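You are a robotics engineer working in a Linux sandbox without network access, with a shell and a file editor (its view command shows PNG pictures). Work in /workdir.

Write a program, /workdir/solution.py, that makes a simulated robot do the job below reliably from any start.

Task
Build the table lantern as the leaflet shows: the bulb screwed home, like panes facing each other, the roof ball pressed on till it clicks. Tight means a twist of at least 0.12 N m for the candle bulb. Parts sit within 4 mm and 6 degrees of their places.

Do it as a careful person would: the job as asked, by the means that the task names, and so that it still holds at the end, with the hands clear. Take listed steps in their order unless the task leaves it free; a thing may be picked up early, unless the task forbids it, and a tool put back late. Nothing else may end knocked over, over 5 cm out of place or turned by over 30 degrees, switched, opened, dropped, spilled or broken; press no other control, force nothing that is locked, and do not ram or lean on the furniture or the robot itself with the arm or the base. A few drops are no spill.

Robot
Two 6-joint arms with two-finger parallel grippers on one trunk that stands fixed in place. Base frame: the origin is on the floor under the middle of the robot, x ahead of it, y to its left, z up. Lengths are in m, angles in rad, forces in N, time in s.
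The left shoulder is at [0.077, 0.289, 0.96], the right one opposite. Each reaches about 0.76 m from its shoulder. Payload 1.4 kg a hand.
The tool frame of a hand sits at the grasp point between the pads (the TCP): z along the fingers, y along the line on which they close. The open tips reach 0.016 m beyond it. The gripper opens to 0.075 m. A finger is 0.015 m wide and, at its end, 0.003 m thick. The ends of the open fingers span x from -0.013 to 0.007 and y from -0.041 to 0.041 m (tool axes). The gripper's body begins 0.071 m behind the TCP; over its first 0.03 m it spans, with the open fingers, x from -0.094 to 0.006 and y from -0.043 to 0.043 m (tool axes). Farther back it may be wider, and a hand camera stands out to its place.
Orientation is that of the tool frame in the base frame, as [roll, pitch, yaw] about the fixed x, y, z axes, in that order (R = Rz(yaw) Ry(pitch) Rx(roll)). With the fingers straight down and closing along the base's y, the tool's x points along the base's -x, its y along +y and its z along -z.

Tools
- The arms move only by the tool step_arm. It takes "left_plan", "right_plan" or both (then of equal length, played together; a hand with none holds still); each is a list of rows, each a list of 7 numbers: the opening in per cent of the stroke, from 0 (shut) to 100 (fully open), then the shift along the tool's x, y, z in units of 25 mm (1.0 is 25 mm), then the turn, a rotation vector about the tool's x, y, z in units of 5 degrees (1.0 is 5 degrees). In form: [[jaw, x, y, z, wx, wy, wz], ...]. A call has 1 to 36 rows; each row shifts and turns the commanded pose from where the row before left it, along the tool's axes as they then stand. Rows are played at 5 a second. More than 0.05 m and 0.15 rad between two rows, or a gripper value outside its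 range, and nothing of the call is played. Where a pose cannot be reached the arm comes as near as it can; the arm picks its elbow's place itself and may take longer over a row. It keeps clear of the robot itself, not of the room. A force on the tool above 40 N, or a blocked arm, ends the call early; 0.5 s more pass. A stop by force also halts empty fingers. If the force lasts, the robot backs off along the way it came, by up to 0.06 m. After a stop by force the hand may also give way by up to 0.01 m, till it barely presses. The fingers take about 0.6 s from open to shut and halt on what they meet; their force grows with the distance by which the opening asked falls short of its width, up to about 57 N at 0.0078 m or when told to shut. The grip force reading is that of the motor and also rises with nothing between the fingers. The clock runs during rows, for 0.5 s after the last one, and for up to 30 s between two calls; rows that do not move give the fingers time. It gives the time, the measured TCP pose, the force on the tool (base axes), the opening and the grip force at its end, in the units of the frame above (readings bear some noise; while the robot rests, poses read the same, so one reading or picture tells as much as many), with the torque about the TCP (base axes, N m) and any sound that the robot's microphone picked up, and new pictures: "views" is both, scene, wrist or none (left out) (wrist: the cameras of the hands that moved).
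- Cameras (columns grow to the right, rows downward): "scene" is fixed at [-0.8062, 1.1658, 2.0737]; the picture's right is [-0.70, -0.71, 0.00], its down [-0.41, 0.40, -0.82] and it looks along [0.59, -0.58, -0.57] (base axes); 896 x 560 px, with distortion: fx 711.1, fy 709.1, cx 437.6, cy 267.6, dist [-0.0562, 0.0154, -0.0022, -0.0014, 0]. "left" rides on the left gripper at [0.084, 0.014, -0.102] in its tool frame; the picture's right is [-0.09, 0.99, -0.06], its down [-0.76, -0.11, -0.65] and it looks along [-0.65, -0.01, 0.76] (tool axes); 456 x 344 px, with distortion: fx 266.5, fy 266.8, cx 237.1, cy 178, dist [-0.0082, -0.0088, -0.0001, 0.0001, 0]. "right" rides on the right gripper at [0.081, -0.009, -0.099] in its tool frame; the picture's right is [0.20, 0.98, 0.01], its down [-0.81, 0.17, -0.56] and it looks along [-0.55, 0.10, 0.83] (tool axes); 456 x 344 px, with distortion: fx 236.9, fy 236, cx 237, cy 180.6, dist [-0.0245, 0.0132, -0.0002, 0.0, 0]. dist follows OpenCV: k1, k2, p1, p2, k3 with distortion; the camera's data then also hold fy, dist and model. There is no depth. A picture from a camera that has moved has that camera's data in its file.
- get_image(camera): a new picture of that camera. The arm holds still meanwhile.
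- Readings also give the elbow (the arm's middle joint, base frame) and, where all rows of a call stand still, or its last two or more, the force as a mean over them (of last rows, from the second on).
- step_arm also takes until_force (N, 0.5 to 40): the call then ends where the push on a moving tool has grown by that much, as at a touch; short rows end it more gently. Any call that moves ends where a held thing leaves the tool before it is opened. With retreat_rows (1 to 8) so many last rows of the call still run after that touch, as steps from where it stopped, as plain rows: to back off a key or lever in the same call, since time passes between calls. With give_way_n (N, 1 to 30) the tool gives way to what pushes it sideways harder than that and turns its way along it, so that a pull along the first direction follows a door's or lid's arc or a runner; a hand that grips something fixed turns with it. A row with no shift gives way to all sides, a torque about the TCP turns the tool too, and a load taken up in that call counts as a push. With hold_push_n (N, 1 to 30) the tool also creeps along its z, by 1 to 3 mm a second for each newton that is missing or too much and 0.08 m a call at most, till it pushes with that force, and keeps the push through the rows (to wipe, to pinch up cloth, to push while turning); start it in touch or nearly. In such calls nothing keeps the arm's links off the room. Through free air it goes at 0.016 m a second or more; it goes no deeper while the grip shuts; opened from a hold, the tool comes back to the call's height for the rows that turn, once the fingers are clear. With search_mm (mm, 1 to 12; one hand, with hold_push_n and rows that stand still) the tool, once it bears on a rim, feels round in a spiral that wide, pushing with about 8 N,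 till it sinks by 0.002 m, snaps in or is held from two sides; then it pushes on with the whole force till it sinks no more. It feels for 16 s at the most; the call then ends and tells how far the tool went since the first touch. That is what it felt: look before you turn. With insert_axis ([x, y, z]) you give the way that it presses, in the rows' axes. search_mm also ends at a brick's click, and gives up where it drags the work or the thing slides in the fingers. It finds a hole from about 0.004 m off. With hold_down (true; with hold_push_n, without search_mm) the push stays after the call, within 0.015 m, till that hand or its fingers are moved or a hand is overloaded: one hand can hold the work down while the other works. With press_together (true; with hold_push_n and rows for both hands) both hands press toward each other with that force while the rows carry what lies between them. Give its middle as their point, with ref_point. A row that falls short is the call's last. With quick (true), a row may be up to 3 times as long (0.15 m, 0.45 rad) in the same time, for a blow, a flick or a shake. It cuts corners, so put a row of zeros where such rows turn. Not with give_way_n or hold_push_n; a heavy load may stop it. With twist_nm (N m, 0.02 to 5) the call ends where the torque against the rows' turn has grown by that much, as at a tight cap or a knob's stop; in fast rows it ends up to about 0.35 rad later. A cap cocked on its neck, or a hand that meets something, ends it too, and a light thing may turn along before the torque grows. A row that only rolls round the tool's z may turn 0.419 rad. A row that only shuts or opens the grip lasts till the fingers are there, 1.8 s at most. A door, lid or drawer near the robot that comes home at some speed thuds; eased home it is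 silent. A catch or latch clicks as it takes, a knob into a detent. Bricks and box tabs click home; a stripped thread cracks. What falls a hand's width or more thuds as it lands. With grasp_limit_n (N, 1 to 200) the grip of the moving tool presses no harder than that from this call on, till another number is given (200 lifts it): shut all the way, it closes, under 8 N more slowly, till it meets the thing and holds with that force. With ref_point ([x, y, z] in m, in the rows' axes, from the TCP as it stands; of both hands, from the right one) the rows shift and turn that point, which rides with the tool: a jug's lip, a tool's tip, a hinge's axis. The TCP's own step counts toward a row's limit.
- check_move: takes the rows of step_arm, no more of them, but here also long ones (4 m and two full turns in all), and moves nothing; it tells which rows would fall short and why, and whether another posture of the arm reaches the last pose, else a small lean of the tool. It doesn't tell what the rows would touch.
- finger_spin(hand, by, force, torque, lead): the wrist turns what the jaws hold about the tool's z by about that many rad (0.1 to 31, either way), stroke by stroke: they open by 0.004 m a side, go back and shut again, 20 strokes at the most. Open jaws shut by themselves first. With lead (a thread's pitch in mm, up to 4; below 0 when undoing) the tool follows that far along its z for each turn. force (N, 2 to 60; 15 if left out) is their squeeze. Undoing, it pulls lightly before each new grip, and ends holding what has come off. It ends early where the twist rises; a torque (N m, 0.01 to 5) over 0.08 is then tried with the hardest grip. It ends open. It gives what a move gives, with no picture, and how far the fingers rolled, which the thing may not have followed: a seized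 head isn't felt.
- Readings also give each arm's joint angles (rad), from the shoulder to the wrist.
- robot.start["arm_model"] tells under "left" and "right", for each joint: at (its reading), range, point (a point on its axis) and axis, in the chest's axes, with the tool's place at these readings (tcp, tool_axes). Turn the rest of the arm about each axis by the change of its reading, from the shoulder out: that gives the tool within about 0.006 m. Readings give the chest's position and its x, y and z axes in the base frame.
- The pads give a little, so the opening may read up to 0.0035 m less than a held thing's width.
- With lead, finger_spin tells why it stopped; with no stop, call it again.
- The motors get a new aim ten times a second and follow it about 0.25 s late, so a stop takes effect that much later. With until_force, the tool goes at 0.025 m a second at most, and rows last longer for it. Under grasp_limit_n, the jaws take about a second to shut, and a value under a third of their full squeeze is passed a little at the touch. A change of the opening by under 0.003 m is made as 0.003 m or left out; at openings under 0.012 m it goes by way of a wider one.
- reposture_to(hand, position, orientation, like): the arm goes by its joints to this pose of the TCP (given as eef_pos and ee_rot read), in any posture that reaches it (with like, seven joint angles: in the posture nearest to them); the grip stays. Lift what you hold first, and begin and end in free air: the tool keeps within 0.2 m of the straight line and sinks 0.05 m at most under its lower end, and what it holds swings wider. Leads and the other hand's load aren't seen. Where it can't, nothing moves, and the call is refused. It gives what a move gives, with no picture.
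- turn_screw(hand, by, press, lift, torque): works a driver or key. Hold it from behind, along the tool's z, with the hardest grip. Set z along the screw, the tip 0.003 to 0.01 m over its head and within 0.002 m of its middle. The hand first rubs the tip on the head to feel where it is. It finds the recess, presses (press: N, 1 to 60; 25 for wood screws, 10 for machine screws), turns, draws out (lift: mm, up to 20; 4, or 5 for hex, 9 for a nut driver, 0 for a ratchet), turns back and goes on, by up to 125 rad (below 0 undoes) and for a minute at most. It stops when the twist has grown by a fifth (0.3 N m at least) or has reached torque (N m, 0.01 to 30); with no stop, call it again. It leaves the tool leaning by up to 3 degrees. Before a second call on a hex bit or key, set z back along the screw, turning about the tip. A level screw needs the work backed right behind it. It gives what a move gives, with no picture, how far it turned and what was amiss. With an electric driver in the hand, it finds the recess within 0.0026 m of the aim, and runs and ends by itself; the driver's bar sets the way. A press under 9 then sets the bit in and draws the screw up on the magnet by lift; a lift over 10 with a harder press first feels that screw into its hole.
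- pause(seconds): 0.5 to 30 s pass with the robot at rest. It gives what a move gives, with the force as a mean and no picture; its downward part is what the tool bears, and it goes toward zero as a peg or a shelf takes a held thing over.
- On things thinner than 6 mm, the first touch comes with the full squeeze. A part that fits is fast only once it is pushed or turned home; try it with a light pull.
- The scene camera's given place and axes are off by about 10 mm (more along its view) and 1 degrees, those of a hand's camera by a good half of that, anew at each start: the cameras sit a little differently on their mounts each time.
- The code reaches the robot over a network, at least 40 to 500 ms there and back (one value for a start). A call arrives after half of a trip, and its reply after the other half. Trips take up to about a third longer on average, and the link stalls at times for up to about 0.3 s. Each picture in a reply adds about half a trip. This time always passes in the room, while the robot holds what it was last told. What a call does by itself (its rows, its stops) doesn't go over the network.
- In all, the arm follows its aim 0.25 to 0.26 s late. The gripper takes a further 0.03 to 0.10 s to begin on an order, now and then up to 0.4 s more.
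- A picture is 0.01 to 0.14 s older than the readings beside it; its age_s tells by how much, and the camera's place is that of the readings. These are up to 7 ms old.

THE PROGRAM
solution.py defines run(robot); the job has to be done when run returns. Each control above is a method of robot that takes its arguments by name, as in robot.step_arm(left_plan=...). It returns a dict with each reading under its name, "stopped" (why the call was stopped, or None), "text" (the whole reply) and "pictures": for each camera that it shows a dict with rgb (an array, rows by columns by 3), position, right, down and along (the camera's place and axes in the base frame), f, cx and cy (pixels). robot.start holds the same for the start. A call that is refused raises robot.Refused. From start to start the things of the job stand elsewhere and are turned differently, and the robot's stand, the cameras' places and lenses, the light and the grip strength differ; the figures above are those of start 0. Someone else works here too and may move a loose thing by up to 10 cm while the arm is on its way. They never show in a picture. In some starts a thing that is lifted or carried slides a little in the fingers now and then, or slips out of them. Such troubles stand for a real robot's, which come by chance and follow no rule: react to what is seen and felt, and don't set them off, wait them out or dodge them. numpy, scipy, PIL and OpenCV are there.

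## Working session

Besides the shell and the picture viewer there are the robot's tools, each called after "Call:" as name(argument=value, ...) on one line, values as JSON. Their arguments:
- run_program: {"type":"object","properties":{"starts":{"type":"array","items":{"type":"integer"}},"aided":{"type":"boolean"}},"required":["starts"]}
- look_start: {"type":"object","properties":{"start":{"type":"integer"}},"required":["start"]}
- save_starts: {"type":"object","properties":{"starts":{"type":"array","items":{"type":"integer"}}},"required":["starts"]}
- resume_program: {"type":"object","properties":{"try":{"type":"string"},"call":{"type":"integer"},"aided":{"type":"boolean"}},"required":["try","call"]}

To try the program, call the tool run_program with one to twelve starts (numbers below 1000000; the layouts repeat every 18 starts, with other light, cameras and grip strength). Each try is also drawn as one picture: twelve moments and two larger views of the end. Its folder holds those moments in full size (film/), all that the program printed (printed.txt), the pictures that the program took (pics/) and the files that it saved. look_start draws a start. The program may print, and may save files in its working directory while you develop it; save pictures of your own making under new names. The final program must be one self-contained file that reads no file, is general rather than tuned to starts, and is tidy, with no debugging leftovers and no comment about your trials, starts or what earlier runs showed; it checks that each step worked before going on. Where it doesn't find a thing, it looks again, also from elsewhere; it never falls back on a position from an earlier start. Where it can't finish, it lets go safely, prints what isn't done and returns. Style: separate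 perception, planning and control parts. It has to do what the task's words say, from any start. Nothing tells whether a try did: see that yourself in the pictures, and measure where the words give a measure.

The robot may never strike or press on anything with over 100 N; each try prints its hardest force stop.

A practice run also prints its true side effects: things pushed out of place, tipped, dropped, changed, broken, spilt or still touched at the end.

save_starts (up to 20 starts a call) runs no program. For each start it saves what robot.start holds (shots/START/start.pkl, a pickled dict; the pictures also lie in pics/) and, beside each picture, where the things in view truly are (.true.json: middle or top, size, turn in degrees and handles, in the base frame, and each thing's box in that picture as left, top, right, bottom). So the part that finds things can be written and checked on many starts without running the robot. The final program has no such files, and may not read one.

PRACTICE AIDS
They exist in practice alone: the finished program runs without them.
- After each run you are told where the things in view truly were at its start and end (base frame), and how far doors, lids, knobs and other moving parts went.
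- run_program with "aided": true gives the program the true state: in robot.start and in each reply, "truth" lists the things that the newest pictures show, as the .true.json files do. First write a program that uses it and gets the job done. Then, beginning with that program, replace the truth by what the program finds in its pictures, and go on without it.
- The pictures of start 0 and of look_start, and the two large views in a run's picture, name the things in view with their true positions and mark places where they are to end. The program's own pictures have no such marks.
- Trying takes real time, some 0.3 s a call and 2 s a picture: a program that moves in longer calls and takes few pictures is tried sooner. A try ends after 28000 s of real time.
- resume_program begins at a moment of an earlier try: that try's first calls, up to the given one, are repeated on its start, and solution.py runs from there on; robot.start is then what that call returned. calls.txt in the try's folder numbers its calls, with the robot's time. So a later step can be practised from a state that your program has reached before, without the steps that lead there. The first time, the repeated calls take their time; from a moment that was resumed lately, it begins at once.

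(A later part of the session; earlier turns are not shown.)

```bash
cd /workdir; cat src/25_search.py
```

```text
def level_grain(light, _):
    return edge_grain(light)


def upright_grain(light, outward):
    """How clearly edges run straight away from the camera, as upright ones do when laid flat."""
    return (edge_grain(light) * doubled(unit(outward) * (1, -1))).sum(2, keepdims=True)


def brass_and_grain(light, _):
    """How much a small patch gleams and is yellower than its surroundings, and the edge grain."""
    def opened(image, radius):
        return cv2.morphologyEx(image, cv2.MORPH_OPEN, disc(radius))

    yellow, bright = np.log(light[..., :2].min(2) / light[..., 2]), np.log(light.sum(2))
    gleam = np.minimum(cv2.dilate(bright - opened(bright, 3), disc(3)), 1)
    return np.dstack([gleam * np.clip(opened(yellow, 1) - opened(yellow, 6), 0, 0.4), edge_grain(light)])


def disc(radius):
    return cv2.getStructuringElement(cv2.MORPH_ELLIPSE, (2 * radius + 1,) * 2)


def correlate(image, template):
    padded = np.pad(image, [(len(template) // 2,) * 2] * 2 + [(0, 0)])
    return cv2.matchTemplate(padded, template.astype(np.float32), cv2.TM_CCORR)


class Search:
    """Finds things on the table in a set of pictures, by what they look like from above."""

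    CELL, ORIGIN, SHAPE = 3 * MM, np.array([0.06, -0.69]), (248, 420)

    def __init__(self, world, pictures):
        self.world, self.pictures = world, pictures
        self.spots = np.dstack(np.indices(self.SHAPE)) * self.CELL + self.ORIGIN

    def each(self, pictures=None):
        """The pictures, with the arms set back to where they were for each."""
        now = self.world.readings
        for picture in self.pictures if pictures is None else pictures:
            self.world.take_readings(picture.readings)
            yield picture
        self.world.take_readings(now)

    def plane(self, level):
        return np.dstack([self.spots, self.world.table_height(*self.spots.T).T + level])

    def from_above(self, levels, feature, ignore=()):
        """The mean of a feature over the pictures, each laid flat at levels above the table."""
        total, count = 0, 0.7 * len(levels)
        planes = [self.plane(level) for level in levels]
        for picture in self.each():
            view = self.world.view_of(picture)
            for points in planes:
                coarse = points[2::4, 2::4]
                seen = self.world.visible(picture, coarse.reshape(-1, 3), ignore)
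                seen = seen.reshape(coarse.shape[:2]) & (unit(view[:3, 3] - coarse)[..., 2] > 0.35)
                seen = np.kron(seen, np.ones((4, 4), np.float32))[..., None]
                pixels = picture.project(apply(invert(view), points).astype(np.float32))
                total = total + seen * feature(sample(picture.light, pixels), self.spots - view[:2, 3])
                count = count + seen
        return (total / count).astype(np.float32)

    def cues(self, body, rest):
        """Pairs of a map and of template rows (point, direction) for level and for upright edges."""
        world, family, rows = self.world, self.world.family(body), []
        for part in family:
            pose = rest @ invert(world.pose(body)) @ world.pose(part)
            points, steps, weights = part.shape.outline(to_local(pose, (8, 8, 100)) / world.scale)
            if part is not body and part.kind == "pane":    # its lean in the rack is not known yet
                points = points + np.outer(points[:, 2] * np.sin(np.arange(len(points))), (0, 0.09, 0))
            edges = np.c_[apply(pose, points * world.scale), unit(steps) @ pose[:3, :3].T]
            rows.append(edges[weights > 0.5])
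        rows = np.concatenate(rows)
        upright = rows[abs(rows[:, 5]) > 0.9]
        cues, levels = [], np.round(rows[:, 2] / (8 * MM))
        for level in np.unique(levels):
            layer = rows[(levels == level) & (abs(rows[:, 5]) < 0.4)]
            if len(layer) > min(24, len(rows) / 4) + 0.2 * len(upright):
                cues.append((self.from_above([layer[:, 2].mean()], level_grain, family), layer))
        if len(upright) > 0.4 * len(rows):
            heights = np.quantile(upright[:, 2], (0.3, 0.5, 0.7, 0.9))
            cues.append((self.from_above(heights, upright_grain, family), upright))
        return cues

    def peaks(self, scores, count, least):
        cells = np.argwhere((scores >= cv2.dilate(scores, disc(5))) & (scores > least))
        return sorted(map(tuple, cells), key=lambda cell: -scores[cell])[:count]

    def ball_places(self, ball):
        """Poses of the ball, lying or standing, at the roundest brass spot among the kit."""
        maps = self.from_above([BALL_RADIUS * self.world.scale], brass_and_grain, [ball])
        near, wide = (cv2.GaussianBlur(maps[..., 0], (0, 0), blur) for blur in (2, 7))
        offsets = np.dstack(np.indices((15, 15))) - 7
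        ring = doubled(unit(offsets)[..., ::-1]) * np.exp(-(norm(offsets, axis=2, keepdims=True) - 4) ** 2 / 2)
        roundness = correlate(maps[..., 1:], ring / 60)
        scores = np.maximum(near - 0.8 * wide, 0) * roundness
        scores /= 1 + (norm(self.spots - self.world.ground.mean(0), axis=2) / 0.45) ** 6
        rests = np.r_[turn("z", np.arange(12) * 30 * DEG) @ LYING_BALL, [np.eye(4)]]
        return [pose for cell in self.peaks(scores, 1, 0.02)
                for pose in shift(*self.spots[cell]) @ self.world.metric(rests)]

    def places(self, body, rest=np.eye(4), sizes=(1,), count=4):
        """The likeliest poses of a body that lies as in rest, but for its place and yaw."""
        rest = self.world.metric(rest)
        cues = self.cues(body, rest)
        reach = int(max(norm(rows[:, :2], axis=1).max() for _, rows in cues) * 1.1 / self.CELL) + 2
        best, yaws = np.zeros(self.SHAPE), np.zeros(self.SHAPE)
        for size, yaw in itertools.product(sizes, np.arange(0, period_of(body.kind), 2.5 / reach)):
            score, swing = 1, turn("z", yaw)[:2, :2].T
            for grain, rows in cues:
                template = np.zeros((2 * reach + 1, 2 * reach + 1, grain.shape[2]), np.float32)
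                cells = np.round(rows[:, :2] @ swing * size / self.CELL).astype(int) + reach
                np.add.at(template, tuple(cells.T),
                          doubled(rows[:, 3:5] @ swing * (1, -1)) if grain.shape[2] == 2 else 1)
                score *= np.maximum(correlate(grain, template / len(rows)), 0.02)
            yaws[score > best] = yaw
            best = np.maximum(best, score)
        return [shift(*self.spots[cell]) @ turn("z", yaws[cell]) @ rest
                for cell in self.peaks(best, count, 0.3 * best.max())]

    def fit(self, bodies, most=None, least=0.5):
        """Fits bodies to the pictures, beginning with those that show most of them."""
        world = self.world
        amounts = {picture: sum(len(mark.points) for mark in world.marks(picture, bodies))
                   / norm((world.view_of(picture) - world.pose(bodies[0]))[:3, 3])
                   for picture in self.each()}
        order = sorted(filter(amounts.get, self.pictures), key=amounts.get, reverse=True)[:most]
        return pooled([match for picture in self.each(order)
                       for match in world.try_fit(picture, bodies, least).values()])

    def choose(self, body, poses, deviations, least=0.6, most=4):
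        """Puts a body in the one of these poses that the pictures bear out best, if any is."""
        before = best = self.world.snapshot()
        evidence = 0
        for pose in poses:
            self.world.put(body, body.parent, pose, deviations)
            panes = self.lean_panes(body) if body.kind == "pane rack" else []
            match = self.fit(telling(self.world, body) + panes, most, 0.7 * least)
            if match.share > least and (match.share - 0.75 * least) * match.amount > evidence:
                best, evidence = self.world.snapshot(), (match.share - 0.75 * least) * match.amount
            self.world.restore(before)
        self.world.restore(best)
        return evidence

    def lean_panes(self, rack):
        """Finds against which side of its slot each pane in the rack leans."""
        panes = self.world.all("pane", rack)
        for pane in panes:
            upright = PANE_SLOTS[abs(PANE_SLOTS - pane.local)[:, 0, 3].argmin()]
            self.choose(pane, upright @ turn("x", np.array([-3, 3]) * DEG), IN_SLOT["pane"] / 3, 0.3, 3)
        return panes

    def redness(self, pane):
        """The log of red over green on a pane's face."""
        x, z = grid(np.linspace(-35, 35, 6), np.linspace(30, 108, 6))
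        colours = [np.ones((1, 3))]
        for picture in self.each():
            points = apply(self.world.pose(pane), np.c_[x, 0 * x, z] * self.world.scale)
            points = points[self.world.visible(picture, points, [pane])]
            if len(points):
                colours.append(picture.colours(apply(invert(self.world.view_of(picture)), points)))
        red, green, _ = np.concatenate(colours).T + 3
        return np.median(np.log(red / green))


def note_grooves(world, picture, post):
    """Adds what a picture shows of dark stripes on a post's faces to the evidence for its grooves."""
    z, y = grid(np.linspace(25, 130, 22), [-6, 0, 6])
    view = world.view_of(picture)
    for face, pose in enumerate(world.pose(post) @ QUARTER_TURNS):
        points = apply(pose, np.c_[0 * y + POST_HALF, y, z] * world.scale)
        seen = world.visible(picture, points).reshape(-1, 3).all(1)
        if seen.sum() >= 5:
            eye = to_local(pose, view[:3, 3]) - (0, 0, 0.08)
            pixels_wide = min(0.02 * picture.focal[0] * unit(eye[:2])[0] / norm(eye), 20)
            shades = np.log(picture.colours(apply(invert(view), points)).mean(1) + 5)
            darkness = np.median(shades.reshape(-1, 3)[seen] @ (0.5, -1, 0.5))
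            post.grooves[face] += max(pixels_wide - 5, 0) * np.clip(darkness - 0.18, -0.2, 0.2)


def turn_to_grooves(world, post):
    """Turns a post's model so that its grooves are where they were seen; tells whether it had to."""
    turns = int(np.argmax(np.roll(post.grooves, 2) + np.roll(post.grooves, 1)))
    if turns:
        post.grooves = np.roll(post.grooves, -turns)
        world.put(post, post.parent, post.local @ QUARTER_TURNS[turns], IN_SLOT["post"])
    return bool(turns)


ON_TABLE = spread(4, 0, 0, 2)
IN_SLOT = {"post": spread(0.4, 0.3, 0.3, 1), "bulb": spread(1, 0.5, 4, 0),
           "pane": spread(0.7, 0.3, 3, 0.5) * (1, 1, 1, 0.03, 1, 1)}
RESTS = {"post": [shift(z=POST_HALF) @ turn("y", QUARTER) @ shift(z=-POST_LENGTH / 2)],
         "pane": [shift(z=1.5) @ turn("x", QUARTER) @ shift(z=-PANE_HEIGHT / 2)],
         "bulb": [shift(z=16) @ turn("y", 76 * DEG) @ shift(z=-42)]}


def lay_out_kit(world):
    """Adds all things of the kit to the estimate, without places."""
    things = {kind: world.add(kind, world.table, np.eye(4), ON_TABLE)
              for kind in ("frame", "plinth", "roof", "post rack", "pane rack", "ball")}
    for body in things.values():
        body.lost = True
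    for post, pane in zip(POST_SLOTS, PANE_SLOTS):
        world.add("post", things["post rack"], post, IN_SLOT["post"]).shape = SHAPES["plain post"]
        world.add("pane", things["pane rack"], pane, IN_SLOT["pane"])


def find_anchor(search):
    """Finds a first part in a single picture and aligns all other pictures by it."""
    world = search.world
    for picture, kind in itertools.product(search.pictures, ("frame", "plinth")):
        single, body, before = Search(world, [picture]), world.one(kind), world.snapshot()
        poses = single.places(body, sizes=(0.91, 1, 1.09), count=1)
        if single.choose(body, poses, spread(30, 0, 0, 3), 0.75) > 30 and search.fit([body]).share > 0.7:
            return True
        world.restore(before)
    return False


def find_large_things(search):
    """Finds the parts that lie on the table and the two racks; tells whether all are there."""
    world = search.world
    things = [body for body in world.bodies if body.parent is world.table and body.kind != "ball"]
    if not all(body.lost for body in things) or find_anchor(search):
        for body in things:
            if body.lost:
                locate(search, body)
    return not any(body.lost for body in things)


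def refine_kit(search):
    """Fits what stands in the racks, then everything together with a fresh prior."""
    world = search.world
    world.add("bulb", world.one("post rack"), BULB_SLOT, IN_SLOT["bulb"])
    search.lean_panes(world.one("pane rack"))
    for post in world.all("post"):
        for picture in search.each():
            note_grooves(world, picture, post)
        post.shape = SHAPES["post"]
        turn_to_grooves(world, post)
    world.reset_spreads(lambda body: IN_SLOT.get(body.kind, spread(8, 0, 0, 1)))
    search.fit([body for body in world.bodies if body.in_kit and body.kind not in ROUND_KINDS])
    search.fit(world.all("bulb"), 4, 0.3)
    for rank, pane in enumerate(sorted(world.all("pane"), key=search.redness)):
        pane.colour = "green" if rank < 2 else "amber"
    for body in world.placed():
        if body.parent is world.table:
            world.note_ground(body)


def locate(search, body):
    """Finds a thing anew, where it was thought to be or anywhere on the table."""
    world = search.world
    if body.parent is not world.table:
        if search.choose(body, [body.local], spread(2, 2, 3, 3) if body.depth else 3 * ON_TABLE, least_share(body)):
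            return True
        world.hand_over(body, world.table)
        body.depth, body.seated, body.fast = 0, False, False
    if body.kind == "ball":
        return bool(search.choose(body, search.ball_places(body), spread(2, 0.2, 0, 12), least_share(body), 6))
    poses = [pose for rest in RESTS.get(body.kind, [np.eye(4)]) for pose in search.places(body, rest)]
    if body.kind == "pane rack":        # the panes' lean leaves its place along the row in doubt
        poses = [pose @ shift(x * MM) for pose in poses[:2] for x in range(-8, 9, 4)]
        return bool(search.choose(body, poses, spread(1.5, 0, 0, 1.5), least_share(body)))
    return bool(search.choose(body, poses, ON_TABLE, least_share(body) + 0.1))


def telling(world, body):
    """A thing and those things on it whose edges show clearly whether it is in its place."""
    return [body] + [part for part in world.family(body)
                     if part is not body and not part.lost and part.kind not in ("pane",) + ROUND_KINDS]


def verdict(world, body, matches):
    return pooled([matches[part] for part in telling(world, body) if part in matches])


def least_share(body):
    """How much of its edges a thing has to show if it is where it is thought to be."""
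    return {"pane": 0.35, "ball": 0.3, "bulb": 0.4}.get(body.kind, 0.48)


def track(world, picture, body):
    """Fits a thing and what it bears; if the edges aren't there, it allows for ever more motion."""
    family = [part for part in world.family(body) if part is body or not part.lost]
    motion = sliding(body) if world.holder(body) else ON_TABLE if body.parent is world.table else spread(1, 1, 1, 1)
    before, best, kept = world.snapshot(), Match(-1, 0), None
    for allowance in (0, 1, 3):
        world.loosen(body, motion * allowance)
        match = verdict(world, body, world.fit(picture, family))
        if match.share > best.share + 0.12:
            best, kept = match, world.snapshot()
        world.restore(before)
        if best.share > least_share(body) + 0.2 or best.amount < 20:
            break
    if best.share > least_share(body) and best.amount > 6:
        world.restore(kept)
        body.lost = False
    return best


def sliding(body):
    """How a part may shift between the pads."""
    swivel = 3 if body.kind in ROUND_KINDS else 0.5
    return np.array([1.5 * MM, 0.3 * MM, 1.5 * MM, swivel * DEG, (1 + swivel) * DEG, swivel * DEG])


def missing(body, match):
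    return match.amount > (8 if body.kind == "ball" else 30) and match.share < least_share(body)


def observe(world, picture, focus=()):
    """Takes a picture into the estimate and marks as lost what it shows to be gone."""
    things = [body for body in world.placed() if body.parent is world.table and body not in focus]
    scenery = [body for body in world.placed() if body.kind not in ROUND_KINDS
               and set(body.chain()) & set(things) and not set(body.chain()) & set(focus)]
    matches = world.try_fit(picture, scenery)
    for thing in things:
        match = verdict(world, thing, matches)
        if match.amount > 50 and missing(thing, match):
            thing.lost = track(world, picture, thing).share < 0.75 * least_share(thing)
    for body in focus:
        matches[body] = track(world, picture, body)
        if body.kind == "post" and matches[body].share > least_share(body):
            note_grooves(world, picture, body)
    return matches
```

```bash
cd /workdir; cat src/20_perception.py
```

```text
# ==================================================================================================
# Perception
# ==================================================================================================

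class Picture:
    """A hand camera's picture with the readings that go with it."""

    def __init__(self, side, data, readings):
        self.side, self.readings, self.rgb = side, readings, np.asarray(data["rgb"])
        self.focal = np.array([data["f"], data.get("fy", data["f"])])
        self.centre = np.array([data["cx"], data["cy"]])
        self.distortion = np.array(data.get("dist", np.zeros(5)))
        self.size = np.array(self.rgb.shape[1::-1])
        self.light = cv2.GaussianBlur(((self.rgb + np.float32(6)) / 100) ** 2.2, (0, 0), 0.5)
        self.grain = edge_grain(self.light)

    def project(self, points):
        """Pixels of points in the camera's axes."""
        flat = np.clip(points[..., :2] / np.maximum(points[..., 2:], MM), -1.7, 1.7)
        k1, k2, p1, p2 = self.distortion[:4]
        r2 = (flat ** 2).sum(-1, keepdims=True)
        skew = 2 * flat.prod(-1, keepdims=True) * (p1, p2) + (r2 + 2 * flat ** 2) * (p2, p1)
        return (flat * (1 + k1 * r2 + k2 * r2 ** 2) + skew) * self.focal + self.centre

    def shows(self, points):
        pixels = self.project(points)
        return ((pixels > 4) & (pixels < self.size - 5)).all(-1) & (points[..., 2] > 0.02)

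    def colours(self, points):
        return sample(self.rgb, self.project(points)[None])[0].astype(float)

    def edges_across(self, pixels, normals, reach):
        """Offsets and strengths (0 to 1) of the clearest edges along each normal."""
        offsets = np.arange(-reach - 1.5, reach + 1.6, 0.5)
        line = pixels[:, None] + offsets[:, None] * normals[:, None]
        along = (normals[:, ::-1] * (1, -1))[:, None]
        profile = np.mean([sample(self.light, line + k * along) for k in (-2, -1, 0, 1, 2)], 0)
        slope = norm(profile[:, 3:] - profile[:, :-3], axis=2)
        contrast = (65 * slope / norm(profile[:, 3:] + profile[:, :-3], axis=2) ** 0.67)[:, 1:-1]
        before, here, after = slope[:, :-2], slope[:, 1:-1], slope[:, 2:]
        found = offsets[2:-3] + 0.25 + 0.25 * (before - after) / (before - 2 * here + after - 1e-9)
        peak = (here >= before) & (here > after) & (contrast > 2)
        strength = peak * contrast ** 2 / (contrast ** 2 + 30)
        best = np.argsort(-strength, 1)[:, :4]
        return np.take_along_axis(found * peak, best, 1), np.take_along_axis(strength, best, 1)


def sample(image, pixels):
    return cv2.remap(image, pixels.astype(np.float32), None, cv2.INTER_LINEAR,
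                     borderMode=cv2.BORDER_REPLICATE)


def edge_grain(light):
    """For each pixel the doubled direction of its gradient, of length near 1 on a clear edge."""
    image = np.cbrt(light) * 140
    dx, dy = cv2.Sobel(image, -1, 1, 0) / 8, cv2.Sobel(image, -1, 0, 1) / 8
    power = (dx * dx + dy * dy).sum(2) + 50
    grain = np.dstack([(dx * dx - dy * dy).sum(2) / power, 2 * (dx * dy).sum(2) / power])
    return cv2.GaussianBlur(grain, (0, 0), 1.3)


def doubled(normals):
    x, y = np.moveaxis(normals, -1, 0)
    return np.stack([x * x - y * y, 2 * x * y], -1)


class Body:
    """A rigid thing whose pose is kept relative to a parent: in kit mm on a part, else in m."""

    def __init__(self, kind, parent, local, slots):
        self.kind, self.parent, self.local, self.slots = kind, parent, local, slots
        self.shape = SHAPES[kind]
        self.in_kit = kind not in ("table", "hand", "camera", "finger+", "finger-")
        self.colour, self.lost = None, False
        self.depth = SLOT_DEPTH if parent and "rack" in parent.kind else 0      # how deep it sits
        self.grooves = np.array([0, 0, 0.3, 0.3])       # a post's evidence for a groove on each face
        self.seated = self.fast = False
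        self.origin = self.grasp = None                 # where from and how it was last taken

    def chain(self):
        return [self] + (self.parent.chain() if self.parent else [])


class ArmModel:
    """An arm's readings and what is known of their errors: offset, sag and backlash per joint."""

    SPREAD = np.array([[0.6, 0.8, 0.8, 3.5, 1.5, 1.8],
                       [0.0, 0.6, 0.6, 2.5, 2.0, 2.0],
                       [0.13, 0.05, 0.05, 0.1, 0.13, 0.16]]) * DEG

    def __init__(self, world, side, start):
        self.kinematics = Kinematics(start["arm_model"][side], np.round(start["chest position"], 3))
        self.errors = np.array([np.zeros(6), [0, 1.2, 0.3, 5.5, 2, 2], np.zeros(6)]) * DEG
        self.slots = world.new_slots(self.SPREAD.ravel())
        self.hand = world.add("hand", None, np.eye(4), spread(0.2, 0.2, 0.03, 0.03))
        self.fingers = [world.add(kind, self.hand, np.eye(4), spread(0.1, 0.1, 0.05, 0.05))
                        for kind in ("finger+", "finger-")]
        data = start["pictures"][side]
        camera = make_pose(np.c_[data["right"], data["down"], data["along"]], data["position"])
        tool = make_pose(Rotation.from_euler("xyz", start[side + "_ee_rot"]).as_matrix(),
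                         start[side + "_eef_pos"])
        self.camera = world.add("camera", self.hand, invert(tool) @ camera, spread(5, 7, 0.4, 0.4))
        self.side, self.joints, self.levers, self.width = side, np.zeros(6), np.zeros(6), 0.0

    def read(self, reply):
        """Joint angles, refined by the finer reading of the tool's position, and the opening."""
        joints = np.delete(reply[self.side + "_joint angles"], 2)
        position = self.kinematics.forward(joints)[:3, 3]
        jacobian = self.kinematics.jacobian(joints, position)[:3]
        miss = reply[self.side + "_eef_pos"] - position
        joints += np.linalg.solve(jacobian.T @ jacobian + 0.1 * np.eye(6), jacobian.T @ miss)
        return joints, reply[self.side + "_gripper_width"]

    def levers_at(self, joints):
        middle = apply(self.kinematics.forward(joints), [(-0.04, 0, -0.11)])[0]
        return -self.kinematics.jacobian(joints, middle)[2]

    def true_joints(self):
        return self.joints + self.errors[0] + self.errors[1] * self.levers + self.errors[2]

    def reading_for(self, true_joints):
        levers = self.levers_at(true_joints - self.errors[0])
        return true_joints - self.errors[0] - self.errors[1] * levers - self.errors[2]

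    def room(self, true_joints):
        return self.kinematics.room(true_joints - self.errors[0])


def spread(across, up, lean, yaw):
    """Standard deviations of a pose, from mm and degrees."""
    return np.array([across * MM, across * MM, up * MM, lean * DEG, lean * DEG, yaw * DEG])


Marks = namedtuple("Marks", "body points steps weights")
Match = namedtuple("Match", "share amount")


class World:
    """The joint estimate of all poses, as an iterated Kalman filter over picture edges."""

    def __init__(self, start):
        self.scale = MM
        self.covariance = np.array([[0.05 ** 2]])
        self.bodies, self.cache = [], {}
        self.arms = {side: ArmModel(self, side, start) for side in SIDES}
        self.table = self.add("table", None, shift(z=0.74), spread(0, 12, 0.1, 0))
        self.ground = np.zeros((0, 2))      # points of the table on which the kit was found
        self.readings = {}
        self.take_readings({side: arm.read(start) for side, arm in self.arms.items()})
        self.prior = self.covariance.copy()

    # ---- Book-keeping

    def new_slots(self, deviations):
        count = len(self.covariance)
        self.covariance = np.pad(self.covariance, (0, len(deviations)))
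        slots = np.arange(count, len(self.covariance))
        self.covariance[slots, slots] = np.square(deviations)
        self.cache = {}
        return slots

    def add(self, kind, parent, local, deviations):
        self.bodies.append(Body(kind, parent, local, self.new_slots(deviations)))
        return self.bodies[-1]

    def remove(self, body):
        self.bodies = [other for other in self.bodies if body not in other.chain()]

    def placed(self):
        return [body for body in self.bodies if not any(link.lost for link in body.chain())]

    def note_ground(self, body):
        """Where a thing stands, there is table."""
        corners = apply(self.pose(body), np.concatenate(body.shape.corners) * self.scale)
        points = np.r_[self.ground, corners[:, :2]]
        self.ground = points[ConvexHull(points).vertices]

    def family(self, body):
        return [other for other in self.bodies if body in other.chain()]

    def all(self, kind, parent=None):
        return [body for body in self.bodies if body.kind == kind and parent in (None, body.parent)]

    def one(self, kind):
        return next(iter(self.all(kind)), None)

    def reset_spreads(self, deviations_of):
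        """Keeps the estimate but forgets how well it is known."""
        self.covariance = np.pad(self.prior, (0, len(self.covariance) - len(self.prior)))
        for body in self.bodies:
            if body.in_kit:
                self.loosen(body, deviations_of(body))

    def loosen(self, body, deviations):
        """Allows for an unseen motion of a body: in its parent's axes, and about the TCP if it is held."""
        axes = invert(body.local)
        if not self.holder(body):
            axes[:3, 3] = UP * BALL_MIDDLE * self.scale * (body.kind == "ball")
        lever = adjoint(axes) * deviations
        self.covariance[np.ix_(body.slots, body.slots)] += lever @ lever.T

    def put(self, body, parent, local, deviations):
        body.parent, body.local, body.lost, self.cache = parent, local, False, {}
        self.covariance[body.slots, :] = self.covariance[:, body.slots] = 0
        self.loosen(body, deviations)

    def hand_over(self, body, parent):
        """Lets a body ride on another parent from now on, keeping what is known of its pose."""
        pose, before = self.frame(body)
        body.parent, body.local = parent, invert(self.pose(parent)) @ pose
        body.local[:3, 3] /= self.scale if parent.in_kit else 1
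        self.cache = {}
        change = np.eye(len(self.covariance))
        change[body.slots] += adjoint(invert(pose)) @ (before - self.frame(body)[1])
        self.covariance = change @ self.covariance @ change.T

    def take_readings(self, readings):
        for side, (joints, width) in readings.items():
            arm = self.arms[side]
            moved = np.minimum(abs(joints - arm.joints) / 0.004, 1) ** 2
            kept = np.ones(len(self.covariance))
            kept[arm.slots[12:]] = np.sqrt(1 - moved)
            self.covariance *= np.outer(kept, kept)
            self.covariance[arm.slots[12:], arm.slots[12:]] += moved * arm.SPREAD[2] ** 2
            arm.errors[2] *= abs(joints - arm.joints).max() < 0.3
            if abs(joints - arm.joints).max() > 0.1:
                self.put(arm.hand, None, np.eye(4), spread(0.3, 0.3, 0.03, 0.03))
            for finger, sign in zip(arm.fingers, (1, -1)):
                self.put(finger, arm.hand, shift(y=sign * width / 2), spread(0.3, 0.3, 0.1, 0.1))
            arm.joints, arm.width, arm.levers = joints, width, arm.levers_at(joints)
        self.readings = readings

    def snapshot(self):
        return (self.scale, self.covariance.copy(), [(b, b.parent, b.local, b.lost) for b in self.bodies],
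                [arm.errors.copy() for arm in self.arms.values()])

    def restore(self, snapshot):
        self.scale, covariance, places, errors = snapshot
        self.covariance, self.cache = covariance.copy(), {}
        self.bodies = [place[0] for place in places]
        for body, *place in places:
            body.parent, body.local, body.lost = place
        for arm, error in zip(self.arms.values(), errors):
            arm.errors = error.copy()

    # ---- Poses and their derivatives

    def unit_of(self, body):
        return self.scale if body.in_kit else MM

    def table_height(self, x, y):
        return self.table.local[2, 3] + self.table.local[2, 0] * x + self.table.local[2, 1] * y

    def metric(self, local):
        """A pose in kit mm as a pose in m."""
        pose = local.copy()
        pose[..., :3, 3] *= self.scale
        return pose

    def pose(self, body):
        return self.frame(body)[0]

    def pose_on(self, parent, local):
        return self.pose(parent) @ (self.metric(local) if parent.in_kit else local)

    def holder(self, body):
        """The side whose hand holds a body, if any."""
        return next((side for side, arm in self.arms.items() if body.parent is arm.hand), None)

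    def held_by(self, side):
        return next((body for body in self.bodies if body.in_kit and self.holder(body) == side), None)

    def frame(self, body):
        """A body's pose, and its motion about the base's origin for a change of each unknown."""
        if body not in self.cache:
            pose, motion, local = np.eye(4), np.zeros((6, len(self.covariance))), body.local
            if body.parent:
                pose, motion = self.frame(body.parent)
                motion = motion.copy()
                if body.parent.in_kit:
                    local = self.metric(local)
                    motion[:3, 0] += pose[:3, :3] @ local[:3, 3]
            for arm in self.arms.values():
                if body is arm.hand:
                    pose = arm.kinematics.forward(arm.true_joints())
                    screws = arm.kinematics.screws(arm.true_joints())
                    motion[:, arm.slots] = np.c_[screws, screws * arm.levers, screws]
            motion[:, body.slots] = adjoint(pose @ local)
            self.cache[body] = pose @ local, motion
        return self.cache[body]

    def correct(self, change):
        self.scale *= np.exp(change[0])
        for body in self.bodies:
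            body.local = self.moved(body, change[body.slots])
        for arm in self.arms.values():
            arm.errors = arm.errors + change[arm.slots].reshape(3, 6)
        self.cache = {}

    def moved(self, body, vector):
        on_part = body.parent and body.parent.in_kit
        return body.local @ from_vector(np.r_[vector[:3] / (self.scale if on_part else 1), vector[3:]])

    def view_of(self, picture):
        return self.pose(self.arms[picture.side].camera)

    def unhidden(self, eye, points, ignore=()):
        """Which of these points have nothing known in front of them."""
        seen = np.ones(len(points), bool)
        for body in self.placed():
            if body.shape.solids and body not in ignore and seen.any():
                pose, size = self.pose(body), self.unit_of(body)
                seen[seen] = ~body.shape.hides(to_local(pose, points[seen]) / size,
                                               to_local(pose, eye) / size, -0.7 if body.in_kit else 2)
        return seen

    def visible(self, picture, points, ignore=()):
        view = self.view_of(picture)
        seen = picture.shows(apply(invert(view), points))
        seen[seen] = self.unhidden(view[:3, 3], points[seen], ignore)
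        return seen

    def marks(self, picture, bodies):
        """The visible edge points of each body, in its own axes."""
        arm, view = self.arms[picture.side], self.view_of(picture)
        marks = []
        for own in (True, False):
            group = [body for body in bodies if (body in arm.fingers) == own]
            outlines = [body.shape.outline(to_local(self.pose(body), view[:3, 3]) / self.unit_of(body))
                        for body in group]
            points = [apply(self.pose(body), outline[0] * self.unit_of(body))
                      for body, outline in zip(group, outlines)]
            seen = self.visible(picture, np.concatenate(points + [np.zeros((0, 3))]),
                                self.family(arm.hand)[:3] if own else ())
            for body, outline in zip(group, outlines):
                keep, seen = seen[:len(outline[0])], seen[len(outline[0]):]
                if keep.any():
                    marks.append(Marks(body, *(values[keep] for values in outline)))
        return marks

    def predict(self, picture, marks):
        """Pixels, normals and weights of the marks, and each pixel's change with the unknowns."""
        view, view_motion = self.frame(self.arms[picture.side].camera)
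        to_view = invert(view)
        results = []
        for body, points, steps, weights in marks:
            pose, motion = self.frame(body)
            pose, size = to_view @ pose, self.unit_of(body)
            spots = apply(pose, points * size)
            pixels = picture.project(spots)
            along = picture.project(apply(pose, (points + 0.1 * steps) * size)) - pixels
            lens = np.zeros((len(spots), 2, 3))
            lens[:, [0, 1], [0, 1]] = 1
            lens[:, :, 2] = -spots[:, :2] / spots[:, 2:]
            lens *= (picture.focal / spots[:, 2:])[:, :, None]
            per_motion = np.concatenate([lens, np.cross(spots[:, None], lens)], 2)
            slopes = per_motion.reshape(-1, 6) @ (adjoint(to_view) @ (motion - view_motion))
            slopes[:, 0] += body.in_kit * (lens * (spots - pose[:3, 3])[:, None]).sum(2).ravel()
            results.append((pixels, unit(along[:, ::-1] * (-1, 1)),
                            weights * np.minimum(2 * norm(along, axis=1), 1.5),
                            slopes.reshape(len(spots), 2, -1)))
        return [np.concatenate(values) for values in zip(*results)]

    # ---- Fitting

    def align(self, picture, marks):
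        """Searches along the three most uncertain ways in which the marks can move together."""
        pixels, normals, weights, slopes = self.predict(picture, marks)
        every = slice(None, None, len(pixels) // 160 + 1)
        pixels, normals, weights, slopes = pixels[every], normals[every], weights[every], slopes[every]
        across = (slopes * normals[:, :, None]).sum(1)
        variances, ways = np.linalg.eigh(across @ self.covariance @ across.T)
        sizes = np.sqrt(np.maximum(variances[-3:], 1e-9) / len(pixels))
        if len(pixels) < 8 or sizes.max() < 1:
            return np.zeros(len(self.covariance))
        modes = self.covariance @ across.T @ ways[:, -3:] / (sizes * np.sqrt(len(pixels)))
        trials = np.array(grid(*[np.linspace(-3, 3, 2 * int(min(size, 14) * 2) + 1) * (size >= 0.5)
                                 for size in sizes])).T
        trials = trials[norm(trials, axis=1) < 3.3]
        moves = (slopes @ modes).reshape(-1, 3).T.astype(np.float32)
        wanted = (doubled(normals) * weights[:, None]).ravel() / weights.sum()
        scores = []
        for chunk in np.array_split(trials.astype(np.float32), len(trials) // 4000 + 1):
            spots = (chunk @ moves).reshape(len(chunk), -1, 2) + pixels.astype(np.float32)
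            scores.append(cv2.remap(picture.grain, spots, None, cv2.INTER_NEAREST)
                          .reshape(len(chunk), -1) @ wanted)
        return modes @ trials[np.argmax(np.concatenate(scores) - 0.004 * (trials ** 2).sum(1))]

    def fit(self, picture, bodies):
        """Fits bodies to a picture and takes the result into the estimate."""
        marks = self.marks(picture, bodies)
        if not marks:
            return {}
        total = self.align(picture, marks)
        self.correct(total)
        identity = np.eye(len(total))
        for blurs in ((4, 3), (2.5, 2), (1.5, 1), (0.7, 0.6))[0 if total.any() else 2:]:
            if blurs[0] in (4, 1.5) and total.any():
                marks = self.marks(picture, bodies) or marks
            pixels, normals, weights, slopes = self.predict(picture, marks)
            across = (slopes * normals[:, :, None]).sum(1)
            offsets, strengths = picture.edges_across(pixels, normals, 2 * blurs[0] + 1)
            step = np.zeros(len(total))
            for blur in np.repeat(blurs, 2):
                misses = offsets - (across @ step)[:, None]
                belief = strengths / (1 + (misses / blur) ** 2) ** 2
                chosen = np.arange(len(pixels)), belief.argmax(1)
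                weighted = across.T * (weights * belief[chosen] / (0.6 + blur) ** 2)
                information = weighted @ across
                gain = np.linalg.solve(identity + self.covariance @ information, self.covariance)
                step = gain @ (weighted @ offsets[chosen] + information @ total) - total
            self.correct(step)
            total = total + step
        self.covariance = (gain + gain.T) / 2
        hits = weights * ((abs(misses) < 0.9) & (strengths > 0.3)).any(1)
        ends = np.cumsum([len(mark.points) for mark in marks])[:-1]
        return {mark.body: Match(hit.sum() / (weight.sum() + 1e-9), weight.sum())
                for mark, hit, weight in zip(marks, np.split(hits, ends), np.split(weights, ends))}

    def try_fit(self, picture, bodies, least=0.5):
        """Like fit, but leaves the estimate alone unless enough of the edges are really there."""
        before = self.snapshot()
        matches = self.fit(picture, bodies)
        whole = pooled(matches.values())
        if whole.share < least or whole.amount < 6:
            self.restore(before)
        return matches


def pooled(matches):
    amount = sum(match.amount for match in matches)
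    return Match(sum(match.share * match.amount for match in matches) / (amount + 1e-9), amount)
```

```bash
cd /workdir; cat src/10_shapes.py; cat src/00_geometry.py
```

```text
# ==================================================================================================
# Shapes. The kit's measures are in mm at its nominal size; its true size is found by perception.
# ==================================================================================================

CORNERS = np.array([[1, 1], [-1, 1], [-1, -1], [1, -1]])
PLINTH_HALF, PLINTH_TOP, HOLDER_TOP, POST_SPAN = 74, 32, 60, 52
POST_HALF, POST_BODY, POST_LENGTH, POST_SEAT = 10, 135, 146, 14
PANE_HALF, PANE_HEIGHT = 46.25, 116.5
FRAME_HALF, FRAME_INNER, FRAME_HEIGHT = 68, 40.3, 13
ROOF_HALF, ROOF_EAVE, VENT_HALF, VENT_FOOT, VENT_TOP, PIN_TOP = 61.3, 7, 15, 37.5, 53, 62
BULB_RADIUS, BULB_WAIST, BULB_SEAT, BULB_TIGHT = 17, 50, 48, 43
BALL_RADIUS, BALL_MIDDLE, COLLAR_RADIUS = 9.9, 18, 8.8
GROOVE_HALF, GROOVE_FLOOR, RACK_TOP = 2.35, 5, 24
ROUND_KINDS = ("bulb", "ball")

QUARTER_TURNS = turn("z", np.arange(4) * QUARTER)
ALL_ROUND = turn("z", np.arange(24) * 15 * DEG)
BULB_SLOT = shift(-135, 0, 8)
POST_SLOTS = shift([-72, -24, 24, 72], 0, 6)
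PANE_SLOTS = shift([-63, -21, 21, 63], 0, 5) @ turn("z", -QUARTER)
LYING_BALL = shift(z=9.7) @ turn("y", 86.5 * DEG) @ shift(z=-14.5)
SLOT_DEPTH = 19

# For each kind of part: what it is set on, its possible poses there, and how deep it goes in.
ASSEMBLY = {
    "bulb": ("plinth", ALL_ROUND @ shift(z=BULB_SEAT), HOLDER_TOP - BULB_SEAT),
    "post": ("plinth", QUARTER_TURNS @ shift(POST_SPAN, POST_SPAN, POST_SEAT), PLINTH_TOP - POST_SEAT),
    "pane": ("plinth", np.concatenate([QUARTER_TURNS @ shift(0, POST_SPAN, PLINTH_TOP) @ flip
                                       for flip in QUARTER_TURNS[::2]]), 117),
    "frame": ("plinth", QUARTER_TURNS @ shift(z=POST_SEAT + POST_BODY), POST_LENGTH - POST_BODY),
    "roof": ("plinth", QUARTER_TURNS @ shift(z=155), ROOF_EAVE),
    "ball": ("roof", ALL_ROUND @ shift(z=VENT_TOP), PIN_TOP - VENT_TOP),
}


def thinned(rows, spacing):
    """Keeps the first of the rows that begin with nearly the same point."""
    keys = np.round(rows[:, :3] / spacing) @ (1, 1e3, 1e6)
    return rows[np.sort(np.unique(keys, return_index=True)[1])]


class Shape:
    """The edges that a picture shows of a rigid thing, and convex solids that fill it."""

    def __init__(self):
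        self.edges = np.zeros((0, 13))      # point, step along the edge, two face normals, weight
        self.rings = np.zeros((0, 4))       # radius, height, outward and upward part of the normal
        self.solids = []                    # face planes
        self.corners = []                   # the solids' vertices

    def edge(self, start, end, normal, other_normal, weight=1.0):
        span = np.subtract(end, start)
        count = max(2, int(norm(span) / 4))
        points = start + np.outer((np.arange(count) + 0.75) / (count + 0.5), span)
        rest = np.tile(np.r_[span / count, normal, other_normal, weight], (count, 1))
        if weight:
            self.edges = np.r_[self.edges, np.c_[points, rest]]
        return self

    def solid(self, vertices):
        planes = ConvexHull(vertices).equations
        self.solids.append(planes[np.unique(planes.round(3), axis=0, return_index=True)[1]])
        self.corners.append(np.array(vertices, float))
        return self

    def block(self, xs, ys, zs):
        return self.solid(list(itertools.product(xs, ys, zs)))

    def prism(self, half, bottom, top, top_half=None, middle=(0, 0), weights=(0.4, 1), fill=True):
        """A box or a cut pyramid; weights are those of its lower and upper edges."""
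        low = np.c_[CORNERS * half + middle, [bottom] * 4]
        high = np.c_[CORNERS * (top_half or half) + middle, [top] * 4]
        normals = unit(np.cross(np.roll(low, -1, 0) - low, high - low))
        for i in range(-1, 3):
            self.edge(low[i], low[i + 1], normals[i], -UP, weights[0])
            self.edge(high[i], high[i + 1], normals[i], UP, weights[1])
            self.edge(low[i], high[i], normals[i], normals[i - 1], top - bottom > 8)
        return self.solid(np.r_[low, high]) if fill else self

    def square(self, half, height, middle=(0, 0), weight=1.0):
        points = np.c_[CORNERS * half + middle, [height] * 4]
        for i in range(4):
            self.edge(points[i - 1], points[i], UP, UP, weight)
        return self

    def circle(self, radius, height, middle=(0, 0), facing=1):
        angles, step = np.linspace(0, 2 * np.pi, int(radius) + 6, endpoint=False, retstep=True)
        for angle in angles:
            out, along = turn("z", angle)[:3, :2].T
            point = np.r_[middle, height] + radius * out
            self.edges = np.r_[self.edges, [[*point, *along * radius * step, *UP * facing, *out, 1]]]
        return self

    def lathe(self, profile):
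        """A convex body turned about z, from its (radius, height) outline."""
        profile = np.array(profile, float)
        for start, span in zip(profile, np.diff(profile, axis=0)):
            count = int(norm(span) / 3) + 1
            for i in range(count):
                ring = [*start + span * (i + 0.5) / count, *unit(span[::-1]) * (1, -1)]
                self.rings = np.r_[self.rings, [ring]]
        outline = profile[np.unique(np.linspace(0, len(profile) - 1, 6).astype(int))]
        spokes = turn("z", np.arange(10) * np.pi / 5)
        return self.solid(apply(spokes, np.insert(outline, 1, 0, 1)).reshape(-1, 3))

    def dome(self, radius, middle, top, bottom, taper=0.0):
        """The part of an upright egg above a height."""
        angles = np.linspace(np.arcsin((bottom - middle) / (top - middle)), 1.55, int(6 * radius))
        return self.lathe(np.c_[radius * np.cos(angles) * (1 - taper * np.sin(angles)),
                                middle + (top - middle) * np.sin(angles)])

    @functools.lru_cache(maxsize=None)
    def surface(self, spacing):
        """Points all over the solids."""
        points = list(self.corners)
        for corners in self.corners:
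            for triangle in corners[ConvexHull(corners).simplices]:
                count = int(2 * np.ptp(triangle, axis=0).max() / spacing) + 2
                a, b = grid(*[np.linspace(0, 1, count)] * 2)
                points.append((np.c_[a, b, 1 - a - b] @ triangle)[a + b <= 1])
        return thinned(np.concatenate(points), spacing)

    def outline(self, eye):
        """Points, steps and weights of the edges that face an eye at this point."""
        view = unit(eye - self.edges[:, :3])
        facing = np.maximum((view * self.edges[:, 6:9]).sum(1), (view * self.edges[:, 9:12]).sum(1))
        rows = [self.edges[facing > 0.05][:, [0, 1, 2, 3, 4, 5, 12]]]
        radius, height, out, up = self.rings.T
        cosine = (out * radius + up * (height - eye[2])) / (out * norm(eye[:2]) + 1e-9)
        for sign in (1, -1) if len(self.rings) else ():
            angle = np.arctan2(eye[1], eye[0]) + sign * np.arccos(np.clip(cosine, -1, 1))
            spoke = np.c_[np.cos(angle), np.sin(angle)]
            points = np.c_[spoke * radius[:, None], height]
            steps = 2.5 * unit(np.cross(np.c_[spoke * out[:, None], up], points - eye))
            contour = np.c_[points, steps, np.ones(len(points))][abs(cosine) < 1]
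            rows.append(thinned(contour, 3))
        rows = np.concatenate(rows)
        return rows[:, :3], rows[:, 3:6], rows[:, 6]

    def hides(self, points, eye, grown):
        """Which points lie behind the solids, grown by a margin, as seen from the eye."""
        hidden = np.zeros(len(points), bool)
        rays = unit(points - eye)
        for planes, corners in zip(self.solids, self.corners):
            middle = corners.mean(0)
            reach = norm(corners - middle, axis=1).max() + 2 * abs(grown)
            near = np.flatnonzero((rays @ (middle - eye)) ** 2 > norm(middle - eye) ** 2 - reach ** 2)
            at_point = points[near] @ planes[:, :3].T + planes[:, 3] - grown
            at_eye = planes[:, :3] @ eye + planes[:, 3] - grown
            crossing = at_point / (at_point - at_eye + 1e-12)
            enters = np.where(at_point > 0, np.where(at_eye > 0, 2, crossing), 0).max(1)
            leaves = np.where((at_point <= 0) & (at_eye > 0), crossing, 1).min(1)
            hidden[near] |= enters < leaves
        return hidden


def plinth_shape():
    shape = Shape().prism(PLINTH_HALF - 0.3, 0, PLINTH_TOP - 0.35)
    for corner in CORNERS * POST_SPAN:
        shape.square(10.9, PLINTH_TOP - 0.2, corner, 1.5)
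    shape.lathe([(15, PLINTH_TOP), (15, HOLDER_TOP)])
    return shape.circle(15, HOLDER_TOP - 0.4).circle(7.3, HOLDER_TOP - 0.4)


def post_shape(grooved):
    """The grooves run down the faces toward -x and -y."""
    half, top = POST_HALF - 0.15, POST_BODY - 0.2
    shape = Shape().prism(half, 0.2, top, weights=(1.5, 1.5))
    for (out, along), sign in itertools.product((-np.eye(3)[:2], -np.eye(3)[1::-1]), (1, -1)):
        lip = out * half + along * sign * GROOVE_HALF
        root = out * GROOVE_FLOOR + along * sign * GROOVE_HALF
        shape.edge(lip, lip + top * UP, out, out, 0.7 * grooved)
        shape.edge(lip + top * UP, root + top * UP, UP, UP, grooved)
    return shape.lathe([(4, POST_BODY), (4, 141), (2, POST_LENGTH)]).circle(2, POST_LENGTH)


def frame_shape():
    shape = Shape().prism(FRAME_HALF - 0.25, 0.2, FRAME_HEIGHT - 0.2, fill=False)
    shape.square(FRAME_INNER, FRAME_HEIGHT - 0.2).square(FRAME_INNER, 0.2, weight=0.4)
    for sign in (1, -1):
        bar, length = (sign * FRAME_INNER, sign * FRAME_HALF), (-FRAME_HALF, FRAME_HALF)
        shape.block(bar, length, (0, FRAME_HEIGHT)).block(length, bar, (0, FRAME_HEIGHT))
    for corner in CORNERS * POST_SPAN:
        shape.circle(5.05, FRAME_HEIGHT, corner)
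    return shape


def roof_shape():
    shape = Shape().prism(ROOF_HALF, ROOF_EAVE - 0.5, ROOF_EAVE + 1.5, weights=(0.7, 0.7))
    shape.prism(ROOF_HALF, ROOF_EAVE + 1.5, VENT_FOOT, VENT_HALF - 0.2, weights=(0, 0.3))
    shape.prism(VENT_HALF - 0.1, VENT_FOOT, VENT_TOP, weights=(0, 1))
    shape.block((-39, 39), (-39, 39), (0, ROOF_EAVE))
    return shape.lathe([(2.7, VENT_TOP), (2.7, PIN_TOP - 1.5), (1, PIN_TOP)])


def bulb_shape():
    """The tip's outline is left out, as a shadow across the tip looks just like it."""
    shape = Shape().lathe([(2.5, 0.5), (6.2, 5), (6.2, 19)]).lathe([(8.5, 21), (9, 27)])
    shape.dome(16.73, 55.8, 88.5, 27, taper=0.2)
    shape.rings = shape.rings[shape.rings[:, 1] < 72]
    return shape


def finger_shape(sign):
    """One finger in the tool's axes, with its pad at y = 0."""
    sections = np.array([(16, -7, 1.7), (-11, -28, 6.2), (-42, -60, 18.7), (-54, -88, 23.5),
                         (-72, -94, 24)])
    shape = Shape()
    for pair in zip(sections, sections[1:]):
        shape.solid([(x, y, z) for z, back, thick in pair
                     for x in (5, back) for y in (0, sign * thick)])
    rim = [(5, 0, 16)] + [(5, sign * thick, z) for z, _, thick in sections[:4]]
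    for start, end in zip(rim, rim[1:]):
        shape.edge(start, end, (1, 0, 0), (1, 0, 0))
    return shape


SHAPES = {
    "plinth": plinth_shape(),
    "post": post_shape(grooved=True),
    "plain post": post_shape(grooved=False),
    "frame": frame_shape(),
    "roof": roof_shape(),
    "pane": Shape().prism((PANE_HALF, 1.5), 0, PANE_HEIGHT, weights=(1, 1)),
    "bulb": bulb_shape(),
    "ball": Shape().lathe([(COLLAR_RADIUS, 0), (COLLAR_RADIUS, 9)]).circle(COLLAR_RADIUS, 0, facing=-1)
                   .dome(BALL_RADIUS, BALL_MIDDLE, BALL_MIDDLE + BALL_RADIUS, 10.5),
    "lantern": Shape().prism(PLINTH_HALF, 0, 170).prism(PLINTH_HALF, 170, 220, VENT_HALF),
    "post rack": Shape().prism((128.7, 19.9), 0, RACK_TOP - 0.5, middle=(-29.2, 0)),
    "pane rack": Shape().prism((77.8, 54.8), 0, RACK_TOP - 0.4),
    "hand": Shape().block((-94, 6), (-43, 43), (-97, -66)).block((-76, -12), (-32, 32), (-200, -97)),
    "camera mount": Shape().block((64, 110), (-30, 30), (-135, -88)).block((0, 64), (-15, 15), (-130, -102)),
    "finger+": finger_shape(1),
    "finger-": finger_shape(-1),
    "camera": Shape(),
    "table": Shape(),
}


def period_of(kind):
    """The least turn on the table after which a thing looks the same."""
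    return {"plinth": 1, "frame": 1, "roof": 1, "pane": 2, "pane rack": 2}.get(kind, 4) * QUARTER
"""Builds the table lantern with two arms, guided by the hand cameras.

The file has five parts: geometry, part shapes, perception, planning and control; the job itself
comes last. Perception fits edge models of the parts to the pictures and keeps one joint estimate
of the parts' poses, the kit's size and the errors of the arms' own readings.
"""
import functools
import itertools
from collections import namedtuple

import cv2
import numpy as np
from numpy.linalg import norm
from scipy.optimize import linear_sum_assignment
from scipy.spatial import ConvexHull, cKDTree
from scipy.spatial.transform import Rotation

MM = 1e-3
DEG = np.pi / 180
QUARTER = np.pi / 2
SIDES = ("left", "right")
UP = np.array([0.0, 0.0, 1.0])


class Setback(Exception):
    """A step did not work out; the message says what was seen."""


def other_side(side):
    return SIDES[side == "left"]


# ==================================================================================================
# Geometry. Poses are 4 x 4 matrices; most functions also take stacks of them.
# ==================================================================================================

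def shift(x=0.0, y=0.0, z=0.0):
    x, y, z = np.broadcast_arrays(x, y, z)
    pose = np.tile(np.eye(4), x.shape + (1, 1))
    pose[..., :3, 3] = np.stack([x, y, z], -1)
    return pose


def turn(axis, angle):
    """Rotation about the axis named "x", "y" or "z"."""
    i, j = {"x": (1, 2), "y": (2, 0), "z": (0, 1)}[axis]
    pose = np.tile(np.eye(4), np.shape(angle) + (1, 1))
    pose[..., i, i] = pose[..., j, j] = np.cos(angle)
    pose[..., j, i] = np.sin(angle)
    pose[..., i, j] = -np.sin(angle)
    return pose


def make_pose(rotation, position):
    pose = shift(*position)
    pose[:3, :3] = Rotation.from_matrix(rotation).as_matrix()
    return pose


def invert(pose):
    return np.linalg.inv(pose)


def apply(pose, points):
    """Points (n x 3) carried by a pose, or by each pose of a stack."""
    return np.asarray(points) @ np.swapaxes(pose[..., :3, :3], -1, -2) + pose[..., None, :3, 3]


def to_local(pose, point):
    return (point - pose[:3, 3]) @ pose[:3, :3]


def from_vector(vector):
    pose = shift(*vector[:3])
    pose[:3, :3] = cv2.Rodrigues(np.array(vector[3:], float))[0]
    return pose


def to_vector(pose):
    return np.r_[pose[:3, 3], Rotation.from_matrix(pose[:3, :3]).as_rotvec()]


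def adjoint(pose):
    """Maps a small motion in a pose's own axes to the same motion about the base's origin."""
    rotation, (x, y, z) = pose[:3, :3], pose[:3, 3]
    matrix = np.zeros((6, 6))
    matrix[:3, :3] = matrix[3:, 3:] = rotation
    matrix[:3, 3:] = np.array([[0, -z, y], [z, 0, -x], [-y, x, 0]]) @ rotation
    return matrix


def unit(vectors):
    return vectors / (norm(vectors, axis=-1, keepdims=True) + 1e-12)


def yaw_of(pose):
    return np.arctan2(pose[..., 1, 0], pose[..., 0, 0])


def lean_of(pose):
    return np.arccos(np.clip(pose[..., 2, 2], -1, 1))


def wrap(angle, period=2 * np.pi):
    return (angle + period / 2) % period - period / 2


def grid(*axes):
    """All combinations of the given values, as one flat array for each argument."""
    return [values.ravel() for values in np.meshgrid(*axes, indexing="ij")]


def attitude(heading, tilt):
    """Tool orientation: the fingers lean by tilt from straight down toward the heading."""
    return turn("z", heading) @ turn("y", np.pi - np.asarray(tilt))


def straight(start, goal, step, turn_step):
    """Evenly spaced poses from just after start up to goal."""
    motion = to_vector(invert(start) @ goal)
    count = int(max(norm(motion[:3]) / step, norm(motion[3:]) / turn_step)) + 1
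    return np.array([start @ from_vector(motion * (i + 1) / count) for i in range(count)])


class Kinematics:
    """One arm as its readings describe it: a yaw joint, three pitch joints, a yaw and a roll."""

    SQUARE = np.array([0, 0, QUARTER, 0, QUARTER, 0])

    def __init__(self, model, chest):
        moving = [i for i, axis in enumerate(model["axis"]) if any(axis)]
        self.low, self.high = np.array(model["range"])[moving].T
        pose, points, axes = shift(*chest), [], []
        for i, angle in zip(moving, self.SQUARE):
            point, axis = np.array(model["point"][i]), unit(np.array(model["axis"][i]))
            points.append(apply(pose, [point])[0])
            axes.append(pose[:3, :3] @ axis)
            swing = from_vector(np.r_[0, 0, 0, axis * (angle - model["at"][i])])
            pose = pose @ shift(*point) @ swing @ shift(*-point)
        wrist = np.array([points[4][0], points[0][1], points[3][2]])
        self.signs = np.round(np.sum(axes, 1))
        self.base = np.r_[points[0][:2], points[1][2]]
        self.links = np.diff([np.zeros(3), self.base, *points[1:4], wrist, wrist], axis=0)
        self.links[1:, 1] = 0
        self.tool = shift(*(apply(pose, [model["tcp"]])[0] - wrist)) @ turn("y", QUARTER)

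    def frames(self, joints):
        """The frames of the six joints and of the tool."""
        angles = (joints - self.SQUARE) * self.signs
        frames = [np.eye(4)]
        for i, axis in enumerate("zyyyzx"):
            frames.append(frames[-1] @ shift(*self.links[i]) @ turn(axis, angles[..., i]))
        return frames[1:] + [frames[-1] @ self.tool]

    def forward(self, joints):
        return self.frames(joints)[-1]

    def screws(self, joints):
        """Column by column, the motion about the base's origin that each joint causes."""
        frames = np.array(self.frames(joints)[:6])
        axes = frames[range(6), :3, [2, 1, 1, 1, 2, 0]] * self.signs[:, None]
        return np.c_[np.cross(frames[:, :3, 3], axes), axes].T

    def jacobian(self, joints, point):
        return adjoint(shift(*-point)) @ self.screws(joints)

    def inverse(self, pose):
        """Joint angles with the elbow up; NaN where the pose is too far away."""
        wrist = pose @ invert(self.tool)
        x, y, z = np.moveaxis(wrist[..., :3, 3] - self.base, -1, 0)
        yaw = np.arctan2(y, x)
        hand = turn("z", -yaw) @ wrist
        pitch = np.arctan2(-hand[..., 2, 0], hand[..., 0, 0])
        swing = np.arcsin(np.clip(hand[..., 1, 0], -1, 1))
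        roll = np.arctan2(-hand[..., 1, 2], hand[..., 1, 1])
        out = np.hypot(x, y) - self.links[1, 0] - self.links[4, 0] * np.cos(pitch)
        up = z + self.links[4, 0] * np.sin(pitch)
        upper, fore = norm(self.links[2]), norm(self.links[3])
        cosine = (out ** 2 + up ** 2 - upper ** 2 - fore ** 2) / (2 * upper * fore)
        bend = np.arccos(np.where(abs(cosine) < 1, cosine, np.nan))
        shoulder = np.arctan2(out, up) - np.arctan2(fore * np.sin(bend), upper + fore * cosine)
        elbow = bend - np.arctan2(self.links[3, 0], self.links[3, 2])
        angles = np.stack([yaw, shoulder, elbow, pitch - shoulder - elbow, swing, roll], -1)
        return angles * self.signs + self.SQUARE

    def room(self, joints):
        """The angle left to the nearest joint limit or to a stretched elbow; below 0 if none."""
        stretched = np.arctan2(self.links[3, 2], self.links[3, 0]) + 0.15
        low = np.maximum(self.low, [-np.inf, -np.inf, stretched, -np.inf, 0.3, -np.inf])
        high = np.minimum(self.high, [np.inf, np.inf, 2.75, np.inf, np.pi - 0.3, np.inf])
        return np.nan_to_num(np.minimum(joints - low, high - joints).min(-1), nan=-1.0)
```

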